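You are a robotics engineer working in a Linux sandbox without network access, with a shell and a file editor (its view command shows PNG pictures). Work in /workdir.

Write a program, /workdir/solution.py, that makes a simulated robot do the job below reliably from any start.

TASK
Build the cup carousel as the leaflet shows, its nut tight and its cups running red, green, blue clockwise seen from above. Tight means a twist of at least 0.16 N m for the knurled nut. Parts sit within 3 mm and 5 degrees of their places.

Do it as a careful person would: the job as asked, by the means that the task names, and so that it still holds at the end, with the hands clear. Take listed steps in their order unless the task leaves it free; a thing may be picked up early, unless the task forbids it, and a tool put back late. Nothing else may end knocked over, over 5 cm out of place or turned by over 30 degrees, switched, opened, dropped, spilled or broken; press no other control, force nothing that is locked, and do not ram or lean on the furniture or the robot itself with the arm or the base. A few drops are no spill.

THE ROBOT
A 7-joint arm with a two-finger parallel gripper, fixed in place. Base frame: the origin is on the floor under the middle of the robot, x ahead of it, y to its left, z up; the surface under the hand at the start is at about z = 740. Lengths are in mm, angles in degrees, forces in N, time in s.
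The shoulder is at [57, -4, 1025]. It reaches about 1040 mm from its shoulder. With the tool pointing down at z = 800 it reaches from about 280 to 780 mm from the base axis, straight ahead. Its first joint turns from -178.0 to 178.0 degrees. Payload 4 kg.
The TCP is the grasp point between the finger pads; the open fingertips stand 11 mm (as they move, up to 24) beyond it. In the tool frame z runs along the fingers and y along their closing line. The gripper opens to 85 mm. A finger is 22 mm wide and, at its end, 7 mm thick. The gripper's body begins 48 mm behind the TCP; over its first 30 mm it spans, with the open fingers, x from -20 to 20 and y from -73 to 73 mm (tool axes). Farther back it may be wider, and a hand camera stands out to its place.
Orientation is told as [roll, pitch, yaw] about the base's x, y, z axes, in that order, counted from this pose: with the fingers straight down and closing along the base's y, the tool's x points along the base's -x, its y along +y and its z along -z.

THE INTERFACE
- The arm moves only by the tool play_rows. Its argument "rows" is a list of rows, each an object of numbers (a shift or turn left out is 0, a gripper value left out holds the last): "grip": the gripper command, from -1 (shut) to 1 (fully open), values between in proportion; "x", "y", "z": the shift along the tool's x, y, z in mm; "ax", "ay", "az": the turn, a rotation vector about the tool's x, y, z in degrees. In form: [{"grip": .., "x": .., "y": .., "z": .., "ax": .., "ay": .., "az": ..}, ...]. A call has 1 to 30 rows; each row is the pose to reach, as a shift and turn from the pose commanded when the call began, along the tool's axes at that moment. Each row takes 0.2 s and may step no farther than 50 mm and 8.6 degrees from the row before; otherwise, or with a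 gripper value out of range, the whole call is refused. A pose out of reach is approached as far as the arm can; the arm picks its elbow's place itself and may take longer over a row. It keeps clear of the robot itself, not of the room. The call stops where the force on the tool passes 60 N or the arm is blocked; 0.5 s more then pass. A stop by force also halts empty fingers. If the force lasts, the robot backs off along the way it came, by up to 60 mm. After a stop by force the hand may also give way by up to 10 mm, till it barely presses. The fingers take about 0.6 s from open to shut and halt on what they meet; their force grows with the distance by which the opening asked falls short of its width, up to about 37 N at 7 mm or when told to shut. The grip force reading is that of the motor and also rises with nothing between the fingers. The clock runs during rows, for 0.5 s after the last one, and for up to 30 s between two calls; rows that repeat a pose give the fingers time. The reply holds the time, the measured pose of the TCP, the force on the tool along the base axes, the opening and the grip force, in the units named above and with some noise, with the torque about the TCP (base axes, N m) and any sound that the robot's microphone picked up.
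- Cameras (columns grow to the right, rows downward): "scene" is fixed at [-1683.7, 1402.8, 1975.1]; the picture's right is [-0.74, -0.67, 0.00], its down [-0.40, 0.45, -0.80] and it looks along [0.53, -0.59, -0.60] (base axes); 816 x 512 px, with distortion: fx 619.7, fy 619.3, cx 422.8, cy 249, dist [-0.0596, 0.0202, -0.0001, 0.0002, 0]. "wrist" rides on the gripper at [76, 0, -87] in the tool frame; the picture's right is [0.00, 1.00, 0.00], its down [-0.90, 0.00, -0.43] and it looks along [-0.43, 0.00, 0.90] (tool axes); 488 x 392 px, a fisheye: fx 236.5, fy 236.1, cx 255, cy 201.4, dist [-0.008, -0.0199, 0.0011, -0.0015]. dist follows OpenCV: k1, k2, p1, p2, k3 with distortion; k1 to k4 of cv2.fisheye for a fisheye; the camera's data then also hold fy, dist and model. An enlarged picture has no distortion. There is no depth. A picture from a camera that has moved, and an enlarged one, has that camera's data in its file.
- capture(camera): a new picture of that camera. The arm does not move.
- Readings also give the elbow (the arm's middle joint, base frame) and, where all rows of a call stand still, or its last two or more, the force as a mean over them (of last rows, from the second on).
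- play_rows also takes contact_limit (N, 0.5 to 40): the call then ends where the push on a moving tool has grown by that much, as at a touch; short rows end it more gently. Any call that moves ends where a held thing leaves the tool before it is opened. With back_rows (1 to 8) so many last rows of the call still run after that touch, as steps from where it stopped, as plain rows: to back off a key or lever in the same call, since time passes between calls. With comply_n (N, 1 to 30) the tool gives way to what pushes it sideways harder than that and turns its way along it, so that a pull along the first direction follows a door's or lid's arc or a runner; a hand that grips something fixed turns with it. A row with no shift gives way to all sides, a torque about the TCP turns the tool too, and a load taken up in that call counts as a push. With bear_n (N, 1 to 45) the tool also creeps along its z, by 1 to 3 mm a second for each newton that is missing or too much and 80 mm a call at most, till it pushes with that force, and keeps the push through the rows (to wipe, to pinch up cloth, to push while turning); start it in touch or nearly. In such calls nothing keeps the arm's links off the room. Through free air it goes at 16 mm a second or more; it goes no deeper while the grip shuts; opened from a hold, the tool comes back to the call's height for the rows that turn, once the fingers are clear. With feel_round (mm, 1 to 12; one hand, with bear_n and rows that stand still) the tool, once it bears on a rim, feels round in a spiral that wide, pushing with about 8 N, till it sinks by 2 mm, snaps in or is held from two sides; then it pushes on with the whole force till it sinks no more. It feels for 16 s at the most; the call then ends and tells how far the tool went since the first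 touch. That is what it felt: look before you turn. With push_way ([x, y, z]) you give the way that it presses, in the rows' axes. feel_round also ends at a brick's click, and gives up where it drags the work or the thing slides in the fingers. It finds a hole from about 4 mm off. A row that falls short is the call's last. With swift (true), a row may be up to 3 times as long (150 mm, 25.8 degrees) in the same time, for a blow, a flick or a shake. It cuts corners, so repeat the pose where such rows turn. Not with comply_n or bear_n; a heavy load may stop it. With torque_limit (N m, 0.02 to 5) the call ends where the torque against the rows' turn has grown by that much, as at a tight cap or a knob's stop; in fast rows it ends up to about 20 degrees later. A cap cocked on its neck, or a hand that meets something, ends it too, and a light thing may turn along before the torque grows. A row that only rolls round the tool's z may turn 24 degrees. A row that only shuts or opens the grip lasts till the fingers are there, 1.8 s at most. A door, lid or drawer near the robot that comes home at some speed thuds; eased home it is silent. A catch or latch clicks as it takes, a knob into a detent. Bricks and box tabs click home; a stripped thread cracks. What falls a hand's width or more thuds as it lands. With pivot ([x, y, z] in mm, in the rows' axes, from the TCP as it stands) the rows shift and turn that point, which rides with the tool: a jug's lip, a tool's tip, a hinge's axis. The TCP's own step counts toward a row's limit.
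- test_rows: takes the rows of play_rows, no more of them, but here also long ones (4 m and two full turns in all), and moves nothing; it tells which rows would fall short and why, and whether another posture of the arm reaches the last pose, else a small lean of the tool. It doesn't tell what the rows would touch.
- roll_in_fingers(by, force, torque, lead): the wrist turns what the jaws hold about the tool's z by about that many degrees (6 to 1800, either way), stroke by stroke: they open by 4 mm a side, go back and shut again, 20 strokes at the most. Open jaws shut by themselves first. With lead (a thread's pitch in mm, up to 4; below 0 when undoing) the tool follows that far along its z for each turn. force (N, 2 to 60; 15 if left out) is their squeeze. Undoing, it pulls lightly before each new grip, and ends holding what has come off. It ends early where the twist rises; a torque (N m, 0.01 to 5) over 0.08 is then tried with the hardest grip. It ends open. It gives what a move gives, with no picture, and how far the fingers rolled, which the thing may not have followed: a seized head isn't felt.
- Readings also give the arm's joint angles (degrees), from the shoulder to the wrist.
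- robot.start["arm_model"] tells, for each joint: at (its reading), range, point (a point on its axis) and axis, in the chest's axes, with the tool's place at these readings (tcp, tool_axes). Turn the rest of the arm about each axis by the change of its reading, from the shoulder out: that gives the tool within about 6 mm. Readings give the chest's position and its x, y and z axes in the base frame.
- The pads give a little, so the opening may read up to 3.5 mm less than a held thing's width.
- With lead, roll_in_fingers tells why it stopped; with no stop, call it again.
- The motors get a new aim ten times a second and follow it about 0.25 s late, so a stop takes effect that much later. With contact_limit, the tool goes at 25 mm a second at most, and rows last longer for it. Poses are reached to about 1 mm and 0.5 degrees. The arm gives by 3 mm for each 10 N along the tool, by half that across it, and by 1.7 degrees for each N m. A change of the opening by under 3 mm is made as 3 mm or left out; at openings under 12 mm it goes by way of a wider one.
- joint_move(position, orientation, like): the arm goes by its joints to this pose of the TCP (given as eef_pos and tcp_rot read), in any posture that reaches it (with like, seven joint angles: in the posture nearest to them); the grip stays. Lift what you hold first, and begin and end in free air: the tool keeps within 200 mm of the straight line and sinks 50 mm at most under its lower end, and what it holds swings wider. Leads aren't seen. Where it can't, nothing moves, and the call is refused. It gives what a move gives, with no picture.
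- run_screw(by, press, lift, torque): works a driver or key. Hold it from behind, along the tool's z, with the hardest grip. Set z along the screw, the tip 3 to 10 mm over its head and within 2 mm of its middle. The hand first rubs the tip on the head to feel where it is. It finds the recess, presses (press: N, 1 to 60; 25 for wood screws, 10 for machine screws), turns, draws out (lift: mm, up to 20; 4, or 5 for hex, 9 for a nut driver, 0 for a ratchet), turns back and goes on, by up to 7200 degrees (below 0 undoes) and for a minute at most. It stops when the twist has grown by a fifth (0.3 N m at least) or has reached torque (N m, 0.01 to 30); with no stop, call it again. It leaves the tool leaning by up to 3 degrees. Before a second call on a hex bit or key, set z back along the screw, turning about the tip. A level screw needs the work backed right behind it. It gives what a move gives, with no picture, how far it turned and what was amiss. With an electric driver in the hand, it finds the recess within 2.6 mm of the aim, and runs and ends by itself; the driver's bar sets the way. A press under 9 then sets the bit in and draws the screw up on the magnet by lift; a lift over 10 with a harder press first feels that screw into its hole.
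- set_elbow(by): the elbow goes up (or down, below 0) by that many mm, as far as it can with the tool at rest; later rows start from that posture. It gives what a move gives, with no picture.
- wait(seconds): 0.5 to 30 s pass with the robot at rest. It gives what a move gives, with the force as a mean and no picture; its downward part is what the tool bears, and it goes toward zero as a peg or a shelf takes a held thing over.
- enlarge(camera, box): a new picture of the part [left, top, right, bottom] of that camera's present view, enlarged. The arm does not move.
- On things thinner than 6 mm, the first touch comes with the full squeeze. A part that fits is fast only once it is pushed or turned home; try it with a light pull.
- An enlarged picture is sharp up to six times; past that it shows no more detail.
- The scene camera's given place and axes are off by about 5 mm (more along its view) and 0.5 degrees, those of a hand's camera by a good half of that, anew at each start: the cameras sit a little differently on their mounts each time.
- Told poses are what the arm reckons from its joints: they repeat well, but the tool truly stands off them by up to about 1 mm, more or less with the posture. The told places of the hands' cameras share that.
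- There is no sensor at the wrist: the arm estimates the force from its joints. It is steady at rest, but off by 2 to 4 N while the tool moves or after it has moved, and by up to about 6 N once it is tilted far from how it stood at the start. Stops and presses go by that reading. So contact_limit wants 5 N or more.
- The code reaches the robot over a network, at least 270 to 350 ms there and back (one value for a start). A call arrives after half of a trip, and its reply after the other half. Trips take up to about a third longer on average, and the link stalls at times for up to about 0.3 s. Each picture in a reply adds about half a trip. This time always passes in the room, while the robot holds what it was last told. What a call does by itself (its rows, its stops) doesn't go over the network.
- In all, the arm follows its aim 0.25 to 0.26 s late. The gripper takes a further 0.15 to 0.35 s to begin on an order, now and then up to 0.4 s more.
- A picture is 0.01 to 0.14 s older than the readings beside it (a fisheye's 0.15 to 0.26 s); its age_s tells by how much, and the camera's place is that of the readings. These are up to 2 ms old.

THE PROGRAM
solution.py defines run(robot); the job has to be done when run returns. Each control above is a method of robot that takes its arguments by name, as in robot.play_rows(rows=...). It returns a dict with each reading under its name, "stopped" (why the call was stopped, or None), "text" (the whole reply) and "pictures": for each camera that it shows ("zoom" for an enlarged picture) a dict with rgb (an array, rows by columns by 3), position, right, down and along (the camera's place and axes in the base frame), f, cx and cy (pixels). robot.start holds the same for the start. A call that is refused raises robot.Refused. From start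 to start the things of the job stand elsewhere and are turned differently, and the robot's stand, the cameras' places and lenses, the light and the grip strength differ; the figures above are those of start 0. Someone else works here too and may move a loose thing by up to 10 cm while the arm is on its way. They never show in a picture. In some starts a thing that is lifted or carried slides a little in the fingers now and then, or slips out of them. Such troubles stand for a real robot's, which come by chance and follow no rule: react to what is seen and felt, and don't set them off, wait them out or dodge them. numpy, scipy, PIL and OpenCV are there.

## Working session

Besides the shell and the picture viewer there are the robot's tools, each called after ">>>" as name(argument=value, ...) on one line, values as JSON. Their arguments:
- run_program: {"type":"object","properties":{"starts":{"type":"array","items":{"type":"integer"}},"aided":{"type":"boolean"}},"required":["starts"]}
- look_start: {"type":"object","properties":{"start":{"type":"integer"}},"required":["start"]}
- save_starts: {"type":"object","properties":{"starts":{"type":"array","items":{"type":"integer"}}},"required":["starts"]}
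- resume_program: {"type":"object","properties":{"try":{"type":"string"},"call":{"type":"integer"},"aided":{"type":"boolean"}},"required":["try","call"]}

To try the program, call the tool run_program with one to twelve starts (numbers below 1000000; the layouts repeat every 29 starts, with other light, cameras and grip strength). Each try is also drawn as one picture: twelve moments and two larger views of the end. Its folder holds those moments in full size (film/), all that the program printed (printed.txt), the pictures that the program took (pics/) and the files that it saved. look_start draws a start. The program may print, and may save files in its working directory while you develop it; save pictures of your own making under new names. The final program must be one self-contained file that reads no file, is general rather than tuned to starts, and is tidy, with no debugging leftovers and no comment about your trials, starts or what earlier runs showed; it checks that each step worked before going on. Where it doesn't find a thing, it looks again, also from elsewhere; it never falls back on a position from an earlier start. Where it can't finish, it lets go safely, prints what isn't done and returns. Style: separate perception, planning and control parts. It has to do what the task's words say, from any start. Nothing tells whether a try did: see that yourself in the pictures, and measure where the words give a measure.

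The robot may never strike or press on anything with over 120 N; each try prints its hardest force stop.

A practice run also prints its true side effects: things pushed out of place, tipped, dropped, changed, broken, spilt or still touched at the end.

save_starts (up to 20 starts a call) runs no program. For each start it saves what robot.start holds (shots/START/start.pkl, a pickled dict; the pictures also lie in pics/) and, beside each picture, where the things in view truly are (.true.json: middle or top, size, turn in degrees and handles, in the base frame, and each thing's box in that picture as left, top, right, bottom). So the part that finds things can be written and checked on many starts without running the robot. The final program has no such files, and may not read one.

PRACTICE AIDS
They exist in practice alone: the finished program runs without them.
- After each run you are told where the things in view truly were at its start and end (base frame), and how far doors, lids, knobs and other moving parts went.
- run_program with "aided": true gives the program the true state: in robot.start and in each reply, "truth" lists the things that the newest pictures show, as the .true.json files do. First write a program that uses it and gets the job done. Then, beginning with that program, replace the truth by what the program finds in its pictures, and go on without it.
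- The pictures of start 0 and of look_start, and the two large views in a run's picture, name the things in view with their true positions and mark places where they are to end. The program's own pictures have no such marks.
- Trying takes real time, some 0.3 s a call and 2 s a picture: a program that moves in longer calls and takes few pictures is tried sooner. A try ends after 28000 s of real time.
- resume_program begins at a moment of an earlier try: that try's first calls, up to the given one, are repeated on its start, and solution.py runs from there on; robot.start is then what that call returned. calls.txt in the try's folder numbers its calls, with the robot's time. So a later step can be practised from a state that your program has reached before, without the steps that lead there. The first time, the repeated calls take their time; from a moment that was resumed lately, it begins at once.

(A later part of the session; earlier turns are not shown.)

```bash
cd /workdir && ls . src dev runs && cat src/1_model.py src/2_perception.py
```

```text
.:
dev
pics
runs
shots
solution.py
src
start0

dev:
base.py
geo.py
mont.py

runs:
003_start0
004_start0
005_start0
006_start0
007_start0
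008_start2
008_start8
009_start10
009_start11
009_start12
009_start15
009_start19
009_start21
009_start25
009_start27
009_start3
009_start4
009_start7

src:
1_model.py
2_perception.py
3_planning.py
4_control.py
"""Builds the cup carousel: cage, six balls, turntable, knurled nut, three cups.

The file has five parts: models of the things and the hand, perception, planning,
control, and the job that ties them together. Lengths are in mm, angles in degrees.
"""
from dataclasses import dataclass, replace

import cv2
import numpy as np
from scipy.ndimage import gaussian_filter1d
from scipy.optimize import least_squares
from scipy.spatial.transform import Rotation

# ======================================================================================
# Models
# ======================================================================================

TABLE_Z = 740.0
UP = np.array([0.0, 0.0, 1.0])


class Trouble(Exception):
    """A step went wrong in a way that another attempt may mend."""


class Dropped(Trouble):
    """The held thing has left the fingers."""


class GiveUp(Exception):
    """The job cannot be finished."""


def turn(vector):
    """Rotation matrix of a rotation vector in degrees."""
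    return Rotation.from_rotvec(vector, degrees=True).as_matrix()


def turn_vector(matrix):
    return Rotation.from_matrix(matrix).as_rotvec(degrees=True)


def turn_onto(a, b):
    """The smallest rotation that takes the unit vector a to b."""
    axis = np.cross(a, b)
    size = np.linalg.norm(axis)
    return turn(axis / max(size, 1e-12) * np.degrees(np.arctan2(size, a @ b)))


def level(angle):
    """Level unit vector(s) at an angle from the x axis."""
    angle = np.radians(angle)
    return np.stack([np.cos(angle), np.sin(angle), np.zeros_like(angle)], -1)


def bearing(vector):
    return float(np.degrees(np.arctan2(vector[1], vector[0])))


def wrap(angle, period=360.0):
    return (angle + period / 2) % period - period / 2


def apart(a, b):
    """Level distance between points."""
    return np.linalg.norm(np.asarray(a)[..., :2] - np.asarray(b)[..., :2], axis=-1)


class Pose:
    """A rigid placement: position p and rotation matrix R."""

    def __init__(self, p, R=None):
        self.p = np.array(p, float)
        self.R = np.eye(3) if R is None else R

    def __matmul__(self, other):
        return Pose(self.apply(other.p), self.R @ other.R)

    def inverse(self):
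        return Pose(-self.R.T @ self.p, self.R.T)

    def apply(self, points):
        return np.asarray(points) @ self.R.T + self.p

    def shifted(self, by):
        return Pose(self.p + by, self.R)

    def nudged(self, change):
        """Shifted by change[:3] and turned on the spot by change[3:], in outer axes."""
        return Pose(self.p + change[:3], turn(change[3:]) @ self.R)

    @property
    def axis(self):
        return self.R[:, 2]

    @property
    def lean(self):
        """Angle between the z axis and straight up."""
        return float(np.degrees(np.arccos(np.clip(self.axis[2], -1, 1))))


@dataclass(frozen=True)
class Ring:
    """A circular edge in a part's own frame, whose origin is the middle of its underside."""
    radius: float
    z: float
    x: float = 0.0
    y: float = 0.0


@dataclass(frozen=True)
class Part:
    name: str
    cue: str            # the way it stands out from the table, see View.cue
    radius: float
    near_edge: float    # height of its outline on the side that faces the camera
    far_edge: float     # and on the side that faces away
    solids: tuple       # (radius, height) of the cylinders that enclose it
    rings: tuple        # edges about its axis
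    grip_width: float
    grip_low: float     # the fingertips go no lower than this
    sockets: tuple = ()  # holes or pockets, counter-clockwise

    @property
    def height(self):
        return max(height for _, height in self.solids)


def socket_circle(count, pitch_radius, radius, z):
    middles = pitch_radius * level(np.arange(count) * 360 / count)
    return tuple(Ring(radius, z, x, y) for x, y, _ in middles)


RACE, BASE_RIM = Ring(55.6, 16.3), Ring(71.75, 13.7)
BASE = Part("base", "dark", 72, 0, 14, ((72, 17), (9, 70)), (RACE, BASE_RIM), 16, 30)
CAGE = Part("ball cage", "yellow", 58.7, 0, 5.3, ((59, 5.5), (15, 15.5)),
            (Ring(58.55, 5.3), Ring(14.5, 15.3), Ring(9.13, 15.1)), 30, 7.0,
            socket_circle(6, 41.7, 10.55, 4.8))
TURNTABLE = Part("turntable", "light", 84, 9, 9, ((84, 9), (17, 23.5)),
                 (Ring(83.8, 8.9), Ring(16.92, 22.7), Ring(8.23, 22.6)), 34, 10.8,
                 socket_circle(3, 55.9, 20.55, 8.0))
NUT = Part("nut", "dark", 14.7, 0, 16, ((15, 16),),
           (Ring(14.5, 15.9), Ring(5.15, 15.9), Ring(4.33, 15.0)), 29.5, 4.0)
CUPS = tuple(Part(colour + " cup", colour, 20, 0, 44, ((20, 45),),
                  (Ring(19.86, 44.3), Ring(16.84, 44.3)), 40, 22.0)
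             for colour in ("red", "green", "blue"))
BALL = Part("ball", "grey", 10, 10, 10, ((10, 20),), (Ring(10, 0),), 20, 6.0)
REST = Part("ball rest", "wood", 77, 0, 14, ((77, 31),), (), 0, 0)

# Heights above the table in the finished carousel, and of a ball on its rest.
CAGE_SEAT, BALL_SEAT, TURNTABLE_SEAT, CUP_SEAT, NUT_SEAT, STUD_TOP = 18.0, 16.3, 36.3, 40.3, 60.5, 70.0
BALL_ON_REST = 11.0
THREAD_PITCH = 1.25

FULLY_OPEN = 85.0
FINGER_HALF_WIDTH = 11.0
FINGERS_DOWN = np.diag([-1.0, 1.0, -1.0])


def tip_reach(gap):
    """How far the fingertips stand beyond the TCP; they swing on a parallel linkage."""
    sine = gap / 114.0 - 0.098
    return 57.0 * np.sqrt(1 - sine ** 2) - 32.7


def hand_points(gap):
    """Points on the outside of the hand, in the tool frame."""
    tip, half = tip_reach(gap), gap / 2
    slabs = [(tip, 11, half, half + 7), (tip - 18, 11, half, half + 9),
             (tip - 36, 14, half, half + 20), (tip - 50, 20, 0, half + 30),
             (-45, 20, 0, 73), (-80, 38, 0, 66), (-115, 40, 0, 40), (-160, 47, 0, 47)]
    points = [(x, side * y, z) for z, depth, inner, outer in slabs
              for x in np.linspace(-depth, depth, 5) for side in (-1, 1)
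              for y in np.linspace(inner, outer, 2 + int((outer - inner) / 14))]
    points += [(x, y, z) for x in (55, 78, 100) for y in (-25, 0, 25) for z in (-68, -105)]
    return np.array(points, float)


# ======================================================================================
# Perception
# ======================================================================================

CUE_CONTRAST = {"dark": 0.22, "light": 0.08, "yellow": 0.10, "red": 0.12, "green": 0.08,
                "blue": 0.10, "grey": 0.04}


def camera_pose(picture):
    u, _, vt = np.linalg.svd(np.c_[picture["right"], picture["down"], picture["along"]])
    return Pose(picture["position"], u @ vt)


class WristCamera:
    """The lens, the camera's told place on the hand, and what has been learnt about it."""

    def __init__(self, picture, tool):
        self.lens = picture
        self.on_tool = tool.inverse() @ camera_pose(picture)
        self.correction = np.zeros(6)
        self.white = np.ones(3, np.float32)

    def box_around(self, tool, points):
        """The box in the fisheye picture that holds these points."""
        q = (tool @ self.on_tool).inverse().apply(points)
        off_axis = np.hypot(q[:, 0], q[:, 1]) + 1e-9
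        angle = np.minimum(np.arctan2(off_axis, q[:, 2]), np.radians(55))
        angle = angle * (1 + sum(k * angle ** (2 * i + 2) for i, k in enumerate(self.lens["dist"])))
        pixels = q[:, :2] * (self.lens["f"] * angle / off_axis)[:, None]
        pixels += self.lens["cx"], self.lens["cy"]
        size = np.array(self.lens["rgb"].shape[1::-1])
        low = np.clip(pixels.min(0) - 2, 0, size - 40)
        high = np.clip(pixels.max(0) + 2, low + 40, size)
        return [int(v) for v in (*low, *high)]


class View:
    """An enlarged (and so undistorted) wrist picture with its geometry."""

    def __init__(self, picture, camera, gap):
        self.picture, self.camera, self.gap = picture, camera, gap
        self.rgb = cv2.GaussianBlur(picture["rgb"].astype(np.float32), (0, 0), 0.6)
        self.told = camera_pose(picture)
        self.tool = self.told @ camera.on_tool.inverse()
        self.covers, self.smooth_regions = [], None
        self.correct(camera.correction)
        slope = np.linalg.norm(self.rgb[1:-1, 2:] - self.rgb[1:-1, :-2], axis=2) / 2
        self.grain = max(0.3, float(np.median(slope)))

    def correct(self, correction):
        self.eye = self.told @ Pose(correction[:3], turn(correction[3:]))
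        return self

    def project(self, points):
        q = (points - self.eye.p) @ self.eye.R
        middle = self.picture["cx"], self.picture["cy"]
        return q[..., :2] * (self.picture["f"] / np.maximum(q[..., 2:], 1.0)) + middle

    def mm_per_pixel(self, points):
        return (points - self.eye.p) @ self.eye.axis / self.picture["f"]

    def read(self, image, pixels):
        flat = pixels.reshape(-1, 2).astype(np.float32)
        flat = np.pad(flat, ((0, 1024 - len(flat) % 1024), (0, 0))).reshape(-1, 1024, 2)
        values = cv2.remap(image, flat, None, cv2.INTER_LINEAR, borderMode=cv2.BORDER_REPLICATE)
        values = values.reshape(-1, *image.shape[2:])[:pixels.size // 2]
        return values.reshape(*pixels.shape[:-1], *image.shape[2:])

    def sample(self, image, points):
        return self.read(image, self.project(points))

    def cover(self, pose, radius):
        """Notes a disc that hides what lies behind it."""
        self.covers.append((pose, radius))

    def sees(self, points):
        """Which points are in the picture and hidden by neither the hand nor a cover."""
        pixels = self.project(points)
        seen = ((pixels > 2) & (pixels < np.array(self.rgb.shape[1::-1]) - 3)).all(-1)
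        into_tool = self.tool.inverse()
        eye = into_tool.apply(self.eye.p)
        ray = into_tool.apply(points) - eye
        for x in (13.0, -13.0):
            share = (x - eye[0]) / np.minimum(ray[..., 0], -1e-6)
            y, z = eye[1] + share * ray[..., 1], eye[2] + share * ray[..., 2]
            finger = (z < tip_reach(self.gap) + 3) & (np.abs(y) > self.gap / 2 - 2)
            seen &= ~((share < 1) & (finger | (z < -18)))
        for pose, radius in self.covers:
            ray = points - self.eye.p
            share = (pose.p - self.eye.p) @ pose.axis / (ray @ pose.axis)
            crossing = self.eye.p + share[..., None] * ray
            seen &= (share > 1) | (np.linalg.norm(crossing - pose.p, axis=-1) > radius)
        return seen

    def cue(self, name):
        """A picture in which things of this look are bright and the table is not."""
        r, g, b = np.moveaxis(self.rgb / self.camera.white, -1, 0)
        total = r + g + b + 30
        cues = {"light": lambda: np.log(total), "dark": lambda: -np.log(total),
                "red": lambda: (r - g - 2 * np.abs(g - b)) / total,
                "green": lambda: (g - np.maximum(r, b)) / total,
                "blue": lambda: (b - np.maximum(r, g)) / total,
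                "yellow": lambda: (np.minimum(r, g) - b) / total,
                "wood": lambda: np.minimum(r - g, g - b) / total,
                "grey": lambda: (np.minimum(np.minimum(r, g), b) - np.maximum(np.maximum(r, g), b)) / total}
        return cues[name]().astype(np.float32)


def level_grid(middle, half, step):
    ticks = np.arange(-half, half + step / 2, step)
    x, y = np.meshgrid(ticks, ticks)
    return np.stack([x, y, np.zeros_like(x)], -1) + middle


def outline_scores(view, cue, part, feet, margin):
    """For an upright part at each of these places: how much of its outline shows, 0 to 1."""
    out = level(np.arange(0.0, 360, 10))
    rim = feet[:, None] + part.radius * out
    faces_camera = ((view.eye.p - rim) * out).sum(-1) > 0
    rim[..., 2] += np.where(faces_camera, part.near_edge, part.far_edge)
    step = view.sample(cue, rim - margin * out) - view.sample(cue, rim + margin * out)
    seen = view.sees(rim + margin * out)
    votes = np.clip(step / CUE_CONTRAST[part.cue], -0.5, 1) * seen
    return votes.sum(1) / np.maximum(seen.sum(1), 0.6 * len(out))


def has_colour_of(view, part, foot):
    """Tells parts of like outline apart by the colour of their top."""
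    points = foot + 0.87 * part.radius * level(np.arange(0.0, 360, 15)) + part.far_edge * UP
    if part.cue in ("dark", "light"):
        return np.median(view.sample(view.cue("grey"), points)) > -0.11
    return np.median(view.sample(view.cue(part.cue), points)) > CUE_CONTRAST[part.cue] * 1.2


def search(view, part, middle, half):
    """Places near `middle`, at its height, where the part may stand: [(score, foot)], best first."""
    cue, step = view.cue(part.cue), np.clip(part.radius / 12, 2.0, 4.5)
    least = 0.75 if part.cue in ("dark", "light") else 0.5
    feet = level_grid(middle, half, step).reshape(-1, 3)
    feet = feet[view.sees(feet + part.far_edge * UP + 0.6 * part.radius * view.tool.R[:, 0])]
    out = level(np.arange(0.0, 360, 60))
    tops = feet + part.far_edge * UP
    inner = view.sample(cue, tops[:, None] + 0.87 * part.radius * out)
    outer = view.sample(cue, tops[:, None] + (1.15 * part.radius + 4) * out)
    feet = feet[(inner - outer > 0.4 * CUE_CONTRAST[part.cue]).sum(1) >= 3]
    found = []
    scores = outline_scores(view, cue, part, feet, step) if len(feet) else np.zeros(0)
    while len(feet) and scores.max() > least - 0.1 and len(found) < 12:
        best = feet[scores.argmax()]
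        near = level_grid(best, 1.5 * step, step / 4).reshape(-1, 3)
        margin = max(1.2, 1.3 * view.mm_per_pixel(best))
        fine = outline_scores(view, cue, part, near, margin) + outline_scores(view, cue, part, near, step)
        foot = near[fine > fine.max() - 0.03].mean(0)
        if fine.max() / 2 > least and has_colour_of(view, part, foot):
            found.append((fine.max() / 2, foot))
        keep = apart(feet, best) > part.radius
        feet, scores = feet[keep], scores[keep]
    return sorted(found, key=lambda item: -item[0])


def search_rest(view, part, middle, half):
    """Places where a wooden board of the ball rest's size lies: [(score, foot)]."""
    grid = level_grid(middle + part.far_edge * UP, half, 2.0)
    wood = (view.sample(view.cue("wood"), grid) > 0.05) & view.sees(grid)
    wood &= view.sample(view.cue("yellow"), grid) < 0.2
    wood = cv2.morphologyEx(wood.astype(np.uint8), cv2.MORPH_OPEN, np.ones((3, 3)))
    found = []
    for contour in cv2.findContours(wood, cv2.RETR_EXTERNAL, cv2.CHAIN_APPROX_SIMPLE)[0]:
        (u, v), sides, _ = cv2.minAreaRect(contour)
        short, long = 2 * min(sides), 2 * max(sides)
        if 75 < short < 108 and 115 < long < 152:
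            fill = 4 * cv2.contourArea(cv2.convexHull(contour)) / (short * long)
            if fill > 0.85:
                score = fill - abs(long - 130) / 200
                found.append((score, grid[0, 0] + [2 * u, 2 * v, -part.far_edge]))
    return sorted(found, key=lambda item: -item[0])


def ring_points(rings):
    """Points on the rings and the rings' directions there."""
    points, tangents = [], []
    for ring in rings:
        angles = np.linspace(0, 360, int(np.clip(2.5 * ring.radius, 36, 120)), endpoint=False)
        points.append(ring.radius * level(angles) + [ring.x, ring.y, ring.z])
        tangents.append(level(angles + 90))
    return np.vstack(points), np.vstack(tangents)


class EdgeMatch:
    """The picture's edges that lie within `width` of a model's rings."""

    def __init__(self, view, rings, pose, width):
        points, tangents = ring_points(rings)
        seen = view.sees(pose.apply(points))
        self.share_seen = seen.mean()
        self.view, self.points = view, points[seen]
        world = pose.apply(self.points)
        pixels = view.project(world)
        along = view.project(world + 0.1 * tangents[seen] @ pose.R.T) - pixels
        self.normals = along[:, ::-1] * [1, -1] / np.linalg.norm(along, axis=1)[:, None]
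        self.scale = view.mm_per_pixel(world)
        self.pixels, self.strong = pixels, np.zeros(len(pixels), bool)
        if len(pixels):
            self.pixels, self.strong = self._nearest_edges(pixels, width / np.median(self.scale))

    def _nearest_edges(self, pixels, width):
        reach = max(width, 2.0)
        offsets = np.arange(-np.ceil(reach) - 2, np.ceil(reach) + 2.1, 0.5)
        profile = self.view.read(self.view.rgb, pixels[:, None] + offsets[:, None] * self.normals[:, None])
        slope = 2 * np.linalg.norm(gaussian_filter1d(profile, 1.2, axis=1, order=1, mode="nearest"), axis=2)
        before, here, after = slope[:, :-2], slope[:, 1:-1], slope[:, 2:]
        offsets = offsets[1:-1]
        peak = (here > before) & (here >= after) & (np.abs(offsets) <= reach)
        merit = peak * np.sqrt(here) * np.exp(-0.8 * (offsets / reach) ** 2)
        at = np.arange(len(pixels)), merit.argmax(1)
        bend = np.minimum(before[at] - 2 * here[at] + after[at], -1e-6)
        shift = offsets[at[1]] + 0.25 * np.clip((before[at] - after[at]) / bend, -1, 1)
        return pixels + shift[:, None] * self.normals, peak[at] & (here[at] > 2.2 * self.view.grain)

    def misfit(self, pose):
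        """Distance of each strong edge from the model at this pose, in mm."""
        miss = ((self.view.project(pose.apply(self.points)) - self.pixels) * self.normals).sum(1)
        return (miss * self.scale)[self.strong]

    def quality(self, pose):
        """Share of the model's visible edges that the picture bears out."""
        if self.share_seen < 0.15:
            return 0.0
        tolerance = max(0.35, 0.8 * np.median(self.scale))
        return float((np.abs(self.misfit(pose)) < tolerance).sum() / len(self.points))


SLIDING = np.array([1, 1, 0, 0, 0, 0], bool)
SLIDING_TURNING = np.array([1, 1, 0, 0, 0, 1], bool)
FLOATING = np.array([1, 1, 1, 1, 1, 0], bool)


def fit(view, rings, guess, freedom=SLIDING, widths=(2.0, 1.2, 0.7)):
    """Moves the model until its rings lie on the picture's edges: (pose, quality)."""
    change = np.zeros(6)

    def residuals(free, match):
        change[freedom] = free
        return np.r_[match.misfit(guess.nudged(change)), 0.04 * free]

    for width in widths:
        match = EdgeMatch(view, rings, guess.nudged(change), width)
        if match.strong.sum() < 10:
            return guess, 0.0
        change[freedom] = least_squares(residuals, change[freedom], args=(match,), loss="cauchy",
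                                        f_scale=0.2 * width, max_nfev=15).x
    pose = guess.nudged(change)
    return pose, match.quality(pose)


def socket_turn(view, part, pose):
    """The pose turned about its axis so that the model's sockets lie on those in the picture."""
    points, tangents = ring_points(part.sockets)
    across = 1.2 * np.cross(tangents, UP)
    options = [pose @ Pose(np.zeros(3), turn(angle * UP))
               for angle in np.arange(0, 360 / len(part.sockets), 1.0)]

    def contrast(option):
        step = (view.sample(view.rgb, option.apply(points + across))
                - view.sample(view.rgb, option.apply(points - across)))
        seen = view.sees(option.apply(points))
        return (np.sqrt(np.linalg.norm(step, axis=1)) * seen).sum() / max(seen.sum(), 20)

    return max(options, key=contrast)


def calibrate(views, feet):
    """The camera's mounting error that makes all these views of the base agree, and its foot."""
    state = np.r_[views[0].camera.correction, np.mean(feet, 0)[:2]]
    matches = [EdgeMatch(view, (RACE,), Pose(foot), 1.5) for view, foot in zip(views, feet)]

    def residuals(state):
        pose = Pose([*state[6:], TABLE_Z])
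        for view in views:
            view.correct(state[:6])
        return np.concatenate([match.misfit(pose) for match in matches] + [0.02 * state[:6]])

    state = least_squares(residuals, state, loss="soft_l1").x
    result = least_squares(residuals, state, loss="cauchy", f_scale=0.3)
    return result.x[:6], np.r_[result.x[6:], TABLE_Z], float(np.percentile(np.abs(result.fun), 85))


def table_colour(view, base_foot):
    points = base_foot + np.vstack([r * level(np.arange(0.0, 360, 4)) for r in (95, 105, 115)])
    colour = np.median(view.sample(view.rgb, points[view.sees(points)]), axis=0)
    return colour / colour.mean()


class TableMap:
    """Where the table has been seen: the smooth region that reaches up to the base."""
    STEP, HALF = 3.0, 750.0

    def __init__(self, views, base_foot):
        self.grid = level_grid(base_foot, self.HALF, self.STEP)
        self.known = np.abs(apart(self.grid, base_foot) - 100) < 12
        for _ in range(3):
            self.known = np.any([self.seen_in(view) for view in views], axis=0)

    def seen_in(self, view):
        """The cells in which this view shows bare table."""
        if view.smooth_regions is None:
            image = np.log(cv2.GaussianBlur(view.sample(view.rgb, self.grid), (0, 0), 0.7) + 10)
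            slope = np.hypot(*np.gradient(image, axis=(0, 1))).max(-1)
            smooth = ((slope < 0.022) & view.sees(self.grid)).astype(np.uint8)
            smooth = cv2.morphologyEx(smooth, cv2.MORPH_OPEN, np.ones((4, 4)))
            view.smooth_regions = cv2.connectedComponents(smooth, connectivity=4)[1]
        labels = view.smooth_regions
        sizes = np.bincount(labels.ravel())
        overlap = np.bincount(labels[self.known], minlength=len(sizes))
        overlap[0] = 0
        is_table = (overlap > 150) & ((overlap == overlap.max()) | (overlap > 0.7 * sizes))
        return is_table[labels]

    def add(self, foot, radius):
        self.known |= apart(self.grid, foot) < radius

    def covers(self, points, mask=None):
        cells = np.rint((points[..., :2] - self.grid[0, 0, :2]) / self.STEP).astype(int)
        cells = np.clip(cells, 0, len(self.grid) - 1)
        return (self.known if mask is None else mask)[cells[..., 1], cells[..., 0]]

    def surrounds(self, view, foot, radius):
        """Whether the view shows table round this place; there is none round a printed picture."""
        out, bare = level(np.arange(0.0, 360, 10)), self.seen_in(view)
        hits = [self.covers(foot + (radius + extra) * out, bare) for extra in (12, 22, 32)]
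        return np.any(hits, axis=0).mean() > 0.35


def best_place(views, part, middle, half, table=None):
    """Where the part stands according to these views, or None."""
    found = [(score, foot) for view in views
             for score, foot in (search_rest if part is REST else search)(view, part, middle, half)
             if table is None or table.surrounds(view, foot, part.radius)]
    if not found:
        return None

    def support(item):
        return item[0] + 0.1 * sum(apart(item[1], other) < 10 for _, other in found)

    return max(found, key=support)[1]


def locate(view, part, foot, half=12.0, rings=None):
    """The exact pose of an upright part that stands about at `foot`, or None."""
    for _, rough in search(view, part, foot, half)[:2]:
        pose, quality = fit(view, rings or part.rings, Pose(rough))
        if quality > 0.45:
            return pose
    return None


def locate_balls(view, middle, half):
    """The feet of the balls that lie on the wooden rest."""
    feet = []
    for _, rough in search(view, BALL, middle, half):
        centre = rough + BALL.radius * UP
        sight = (view.eye.p - centre) / np.linalg.norm(view.eye.p - centre)
        pose, quality = fit(view, BALL.rings, Pose(centre, turn_onto(UP, sight)))
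        if quality > 0.35:
            feet.append(pose.p - BALL.radius * UP)
    return feet
```

```bash
cd /workdir && cat src/3_planning.py src/4_control.py
```

```text
# ======================================================================================
# Planning
# ======================================================================================

TRAVEL_HEIGHT = 115.0   # fingertips above the table when the empty hand travels
LOOK_BACK = 95.0        # how far behind a grip the hand stands to look
TILTS = (0, 8, 15, 22, 30, 38, 45, 52, 60)


def hand_rotation(heading, tilt):
    """The camera's side of the hand faces `heading`, and the fingers lean that way by `tilt`."""
    return turn((heading + 180) * UP) @ turn([0, tilt, 0]) @ FINGERS_DOWN


def heading_of(rotation):
    return bearing(rotation[:, 1]) + 90


def excess(value, limit):
    return max(0.0, value - limit)


class Reach:
    """What the arm can do with its elbow up."""

    def __init__(self, start):
        model = start["arm_model"]
        joints = np.array(model["point"])
        self.shoulder = start["chest position"] + np.r_[joints[0, :2], joints[1, 2]]
        self.upper_arm = np.linalg.norm(joints[3] - joints[1])
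        self.forearm = np.linalg.norm(joints[5] - joints[3])
        self.hand = np.linalg.norm(model["tcp"] - joints[5])
        self.span = self.upper_arm + self.forearm

    def azimuth(self, point):
        return bearing(point - self.shoulder)

    def wrist(self, tool):
        return tool.p - self.hand * tool.axis - self.shoulder

    def joints(self, tool):
        """Rough joint angles, with the elbow straight above the line from shoulder to wrist."""
        wrist = self.wrist(tool)
        a, b, c = self.upper_arm, self.forearm, min(np.linalg.norm(wrist), self.span - 0.1)
        rise = np.arctan2(wrist[2], np.hypot(*wrist[:2]))
        upper = rise + np.arccos(np.clip((a * a + c * c - b * b) / (2 * a * c), -1, 1))
        fore = rise - np.arccos(np.clip((b * b + c * c - a * a) / (2 * b * c), -1, 1))
        out = level(bearing(wrist))
        side, along = np.cross(UP, out), np.cos(fore) * out + np.sin(fore) * UP
        hinge = np.cross(along, tool.axis)
        roll = np.arctan2(np.cross(side, hinge) @ along, side @ hinge)
        spin = np.arctan2(np.cross(hinge, -tool.R[:, 1]) @ tool.axis, hinge @ -tool.R[:, 1])
        bend = np.arccos(np.clip(along @ tool.axis, -1, 1))
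        return np.r_[bearing(wrist), np.degrees([np.pi / 2 - upper, 0, upper - fore, -roll, bend, -spin])]

    def strain(self, tool):
        """0 for an easy pose; it grows toward the joints' limits and the straight wrist."""
        stretch = np.linalg.norm(self.wrist(tool))
        *_, roll, bend, spin = self.joints(tool)
        return (0.3 * excess(stretch, self.span - 25) + 10 * excess(stretch, self.span - 11)
                + excess(280, stretch) + 0.4 * excess(25, bend) + excess(bend, 108)
                + 0.2 * excess(abs(roll), 75) + excess(abs(spin), 145))

    def within(self, tool):
        """The pose, drawn toward the shoulder if it is beyond easy reach."""
        wrist = self.wrist(tool)
        furthest = np.sqrt((self.span - 14) ** 2 - wrist[2] ** 2)
        return tool.shifted(-excess(np.hypot(*wrist[:2]), furthest) * level(bearing(wrist)))

    def blend(self, a, b, share):
        """A pose between two others; the hand turns the way that its last joint allows."""
        headings = [self.azimuth(t.p) + wrap(heading_of(t.R) - self.azimuth(t.p)) for t in (a, b)]
        rests = [turn(-heading * UP) @ t.R for heading, t in zip(headings, (a, b))]
        rest = turn(share * turn_vector(rests[1] @ rests[0].T)) @ rests[0]
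        heading = headings[0] + share * (headings[1] - headings[0])
        return Pose(a.p + share * (b.p - a.p), turn(heading * UP) @ rest)


def solids_of(part, foot):
    """Obstacles as rows of x, y, radius and the height of the top."""
    return [(foot[0], foot[1], radius, foot[2] + height) for radius, height in part.solids]


def overlaps(points, obstacles, margin):
    """How deep each point lies in each obstacle, from the side and from above."""
    obstacles = np.reshape(obstacles, (-1, 4))
    sideways = obstacles[:, 2] + margin - apart(points[..., None, :], obstacles[:, :2])
    return sideways, obstacles[:, 3] + margin - points[..., None, 2]


def intrusion(points, obstacles, margin):
    return float(np.minimum(*overlaps(points, obstacles, margin)).max(initial=0))


def lift_needed(points, obstacles, margin):
    sideways, above = overlaps(points, obstacles, margin)
    return float(np.where(sideways > 0, above, 0).max(initial=0))


def grip_on(part, place, heading, tilt):
    """The tool pose for a grip about the part's axis, the fingers closing across their lean."""
    sine, cosine = np.sin(np.radians(tilt)), np.cos(np.radians(tilt))
    pinch = np.array([-min(6.0, 20 * sine), 0, tip_reach(part.grip_width) - 4])
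    height = part.grip_low + 4 * cosine + (FINGER_HALF_WIDTH + pinch[0]) * sine
    rotation = turn_onto(UP, place.axis) @ hand_rotation(heading, tilt)
    return Pose(place.p + (BALL.radius if part is BALL else height) * place.axis - rotation @ pinch, rotation)


def easiest_heading(reach, part, place, tilt, obstacles):
    """(cost, heading) of the best way to hold the part at this place with this tilt."""
    azimuth, hand = reach.azimuth(place.p), hand_points(part.grip_width + 14)

    def cost(offset):
        tool = grip_on(part, place, azimuth + offset, tilt)
        points = tool.apply(hand)
        # The leaflet stands behind the parts and leans back.
        overhang = ((points - place.p) @ level(azimuth) - 0.5 * (points[:, 2] - TABLE_Z)).max()
        return (reach.strain(tool) + reach.strain(tool.shifted(50 * UP - 10 * level(azimuth)))
                + 4 * intrusion(points, obstacles, 6) + 0.5 * intrusion(points, obstacles, 14)
                + 0.2 * excess(overhang, 20) + 0.02 * abs(offset)), azimuth + offset

    return min(cost(offset) for offset in range(-135, 136, 15))


def plan_grip(reach, part, place, obstacles, goal=None, tilts=TILTS):
    """(cost, heading, tilt) of a grip that also serves for setting the part down at `goal`."""
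    options = []
    for tilt in tilts:
        cost, heading = easiest_heading(reach, part, place, tilt, obstacles)
        if goal is not None:
            cost += easiest_heading(reach, part, Pose(goal), tilt, [])[0]
        options.append((cost + (0.3 if part is BALL else 0.1) * tilt, heading, tilt))
    return min(options)


def tool_for(held, foot, rotation):
    """The tool pose, near this rotation, that has the held part upright with its foot there."""
    rotation = turn_onto(rotation @ held.axis, UP) @ rotation
    return Pose(foot - rotation @ held.p, rotation)


def plan_travel(reach, start, end):
    """Way of the empty hand: up, across above everything on the table, and down."""
    def raised(tool):
        lowest = tool.apply(hand_points(0))[:, 2].min()
        return reach.within(tool.shifted(excess(TABLE_Z + TRAVEL_HEIGHT, lowest) * UP))

    if apart(start.p, end.p) < 12 and np.linalg.norm(turn_vector(start.R.T @ end.R)) < 20:
        return [end]
    first, last = raised(start), raised(end)
    return [reach.within(reach.blend(first, last, share)) for share in np.linspace(0, 1, 25)] + [end]


def plan_carry(reach, start, end, part, held, obstacles, table):
    """Way of the hand with a part: low over bare table, and over other things only if need be."""
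    rim = part.radius * level(np.arange(0.0, 360, 15))
    load = np.vstack([rim, 0.7 * rim[::2], 0.35 * rim[::4], np.zeros((1, 3))])
    hand = hand_points(part.grip_width)
    shares = np.linspace(0, 1, 31)
    straight = [reach.blend(start, end, share) for share in shares]
    feet = np.array([tool.apply(held.p) for tool in straight])
    across = level(bearing(feet[-1] - feet[0]) + 90)

    def route(bulge, peak):
        aside = bulge * np.interp(shares, [0, peak, 1], [0, 1, 0])[:, None] * across
        tools = [tool.shifted(shift - (foot[2] - TABLE_Z) * UP) for tool, shift, foot in zip(straight, aside, feet)]
        under = np.array([tool.apply(held.p) + load for tool in tools])
        heights = np.array([lift_needed(np.vstack([tool.apply(hand), points]), obstacles, 7)
                            for tool, points in zip(tools, under)])
        unknown = ~table.covers(under).all(1)
        steps = np.r_[0, apart(under[1:, -1], under[:-1, -1])]
        return float(steps @ (1 + heights / 8 + 30 * unknown)), tools, np.maximum(heights, 8 + 12 * unknown)

    detours = [(0, 0.5)] + [(bulge, peak) for bulge in (-120, -80, -40, 40, 80, 120) for peak in (0.3, 0.7)]
    _, tools, heights = min((route(*detour) for detour in detours), key=lambda item: item[0])
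    heights[0] = max(heights[0], feet[0, 2] - TABLE_Z + 6)
    heights[-1] = max(heights[-1], feet[-1, 2] - TABLE_Z)
    heights = np.max([heights, np.r_[heights[1:], 0], np.r_[0, heights[:-1]]], axis=0)
    step = max(apart(feet[0], feet[-1]) / len(shares), 1.0)
    ramps = heights - 1.5 * step * np.abs(np.arange(len(shares))[:, None] - np.arange(len(shares)))
    return [tool.shifted(height * UP) for tool, height in zip(tools, ramps.max(1))] + [end]


def plan_parking(reach, part, foot, obstacles, table):
    """A bare spot on the table near `foot` from which the part can be taken from straight above."""
    spots = level_grid(np.r_[foot[:2], TABLE_Z], 360, 12).reshape(-1, 3)
    spots = spots[(apart(spots, reach.shoulder) < reach.span - 50) & (apart(spots, reach.shoulder) > 420)]
    around = spots[:, None] + (part.radius + 25) * level(np.arange(0.0, 360, 30))
    spots = spots[table.covers(around).all(1) & table.covers(spots)]
    spots = spots[overlaps(spots, obstacles, part.radius + 25)[0].max(1, initial=-1) < 0]
    if not len(spots):
        raise GiveUp("there is no free spot to set the %s down" % part.name)
    return spots[apart(spots, foot).argmin()]


# ======================================================================================
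# Control
# ======================================================================================

ROW_TIME = 0.2


class Arm:
    """Moves the arm in base-frame poses and watches what it holds."""

    def __init__(self, robot):
        self.robot, self.reading = robot, robot.start
        self.reach = Reach(robot.start)
        self.aim = self.pose
        self.load_width = None

    @property
    def pose(self):
        rotation = Rotation.from_euler("xyz", self.reading["tcp_rot"], degrees=True).as_matrix()
        return Pose(self.reading["eef_pos"], rotation @ FINGERS_DOWN)

    @property
    def gap(self):
        return self.reading["finger_gap"]

    def holds(self, width):
        return -4.5 < self.gap - width < 2.5 and self.reading["finger_force"] > 5

    def call(self, control, **arguments):
        """Runs a control that moves the arm; tells whether it was stopped on the way."""
        self.reading = getattr(self.robot, control)(**arguments)
        if self.reading["stopped"] or control not in ("play_rows", "wait"):
            self.aim = self.pose
        if self.load_width is not None and not self.holds(self.load_width):
            self.load_width, self.aim = None, self.pose
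            raise Dropped("it slipped out of the fingers")
        return bool(self.reading["stopped"])

    def play(self, poses, **options):
        back, rows = self.aim.inverse(), []
        for pose in poses:
            step = back @ pose
            values = np.r_[step.p, turn_vector(step.R)].tolist()
            rows.append(dict(zip(("x", "y", "z", "ax", "ay", "az"), values)))
        self.aim = poses[-1]
        return self.call("play_rows", rows=rows, **options)

    def follow(self, path, speed, touch=None):
        """Goes through the poses, easing in and out; tells whether it was stopped on the way."""
        path = [self.aim] + list(path)
        spans = [max(np.linalg.norm(b.p - a.p) / speed, np.linalg.norm(turn_vector(a.R.T @ b.R)) / 26, 1e-6)
                 for a, b in zip(path, path[1:])]
        times = np.r_[0, np.cumsum(spans)]

        def pose_at(time):
            i = min(np.searchsorted(times, time, "right") - 1, len(spans) - 1)
            share, a, b = (time - times[i]) / spans[i], path[i], path[i + 1]
            return Pose(a.p + share * (b.p - a.p), a.R @ turn(share * turn_vector(a.R.T @ b.R)))

        calls = int(np.ceil(times[-1] / (28 * ROW_TIME)))
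        rows = max(2, int(np.ceil(times[-1] / calls / ROW_TIME)))
        shares = np.arange(1, rows + 1) / rows
        if touch is None:
            shares = shares * shares * (3 - 2 * shares)
        options = {} if touch is None else {"contact_limit": touch}
        for index in range(calls):
            poses = [pose_at((index + share) * times[-1] / calls) for share in shares]
            if self.play(poses + poses[-1:], **options):
                return True
        self._trim_aim()
        return False

    def _trim_aim(self):
        """Keeps the record of the commanded pose from drifting away from the readings."""
        miss = np.r_[self.pose.p - self.aim.p, turn_vector(self.pose.R @ self.aim.R.T)]
        if np.linalg.norm(miss[:3]) < 5:
            self.aim = self.aim.nudged(0.4 * miss)

    def move(self, path, speed=130):
        """Goes through free air and makes sure that it got there."""
        if self.follow(path, speed) or np.linalg.norm(self.pose.p - path[-1].p) > 5:
            raise Trouble("the arm did not get to its place")

    def travel(self, pose):
        self.move(plan_travel(self.reach, self.aim, pose))

    def settle(self, pose, speed=40):
        """Moves to the pose and corrects until the hand stands close to it."""
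        self.move([pose], speed)
        for _ in range(3):
            if apart(self.pose.p, pose.p) < 0.4:
                break
            self.move([pose], speed)

    def lower(self, pose, touch=7, speed=15):
        """Moves gently toward the pose until something is touched; tells how far short it ends."""
        self.follow([pose], speed, touch)
        return self.pose.p[2] - pose.p[2]

    def set_gap(self, gap):
        self.load_width = None
        grip = float(np.clip(2 * gap / FULLY_OPEN - 1, -1, 1))
        self.call("play_rows", rows=[{"grip": grip}])

    def grasp(self, width, squeeze):
        self.set_gap(width - squeeze)
        if not self.holds(width):
            self.call("wait", seconds=0.5)
        if not self.holds(width):
            raise Trouble("the fingers closed to %.0f mm, not on the part" % self.gap)
        self.load_width = width

    def rise(self):
        """Takes the hand straight up to where it may travel."""
        self.move(plan_travel(self.reach, self.aim, self.aim.shifted(100 * level(0.0)))[:1], 70)

    def is_tangled(self):
        joints = self.reading["joint angles"]
        return abs(joints[2]) > 60 or abs(joints[4]) > 95 or joints[5] < 5

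    def untangle(self, pose):
        """Goes to a pose in free air by the joints, ending with the elbow up."""
        orientation = Rotation.from_matrix(pose.R @ FINGERS_DOWN).as_euler("xyz", degrees=True)
        self.call("joint_move", position=pose.p.tolist(), orientation=orientation.tolist(),
                  like=self.reach.joints(pose).tolist())
```

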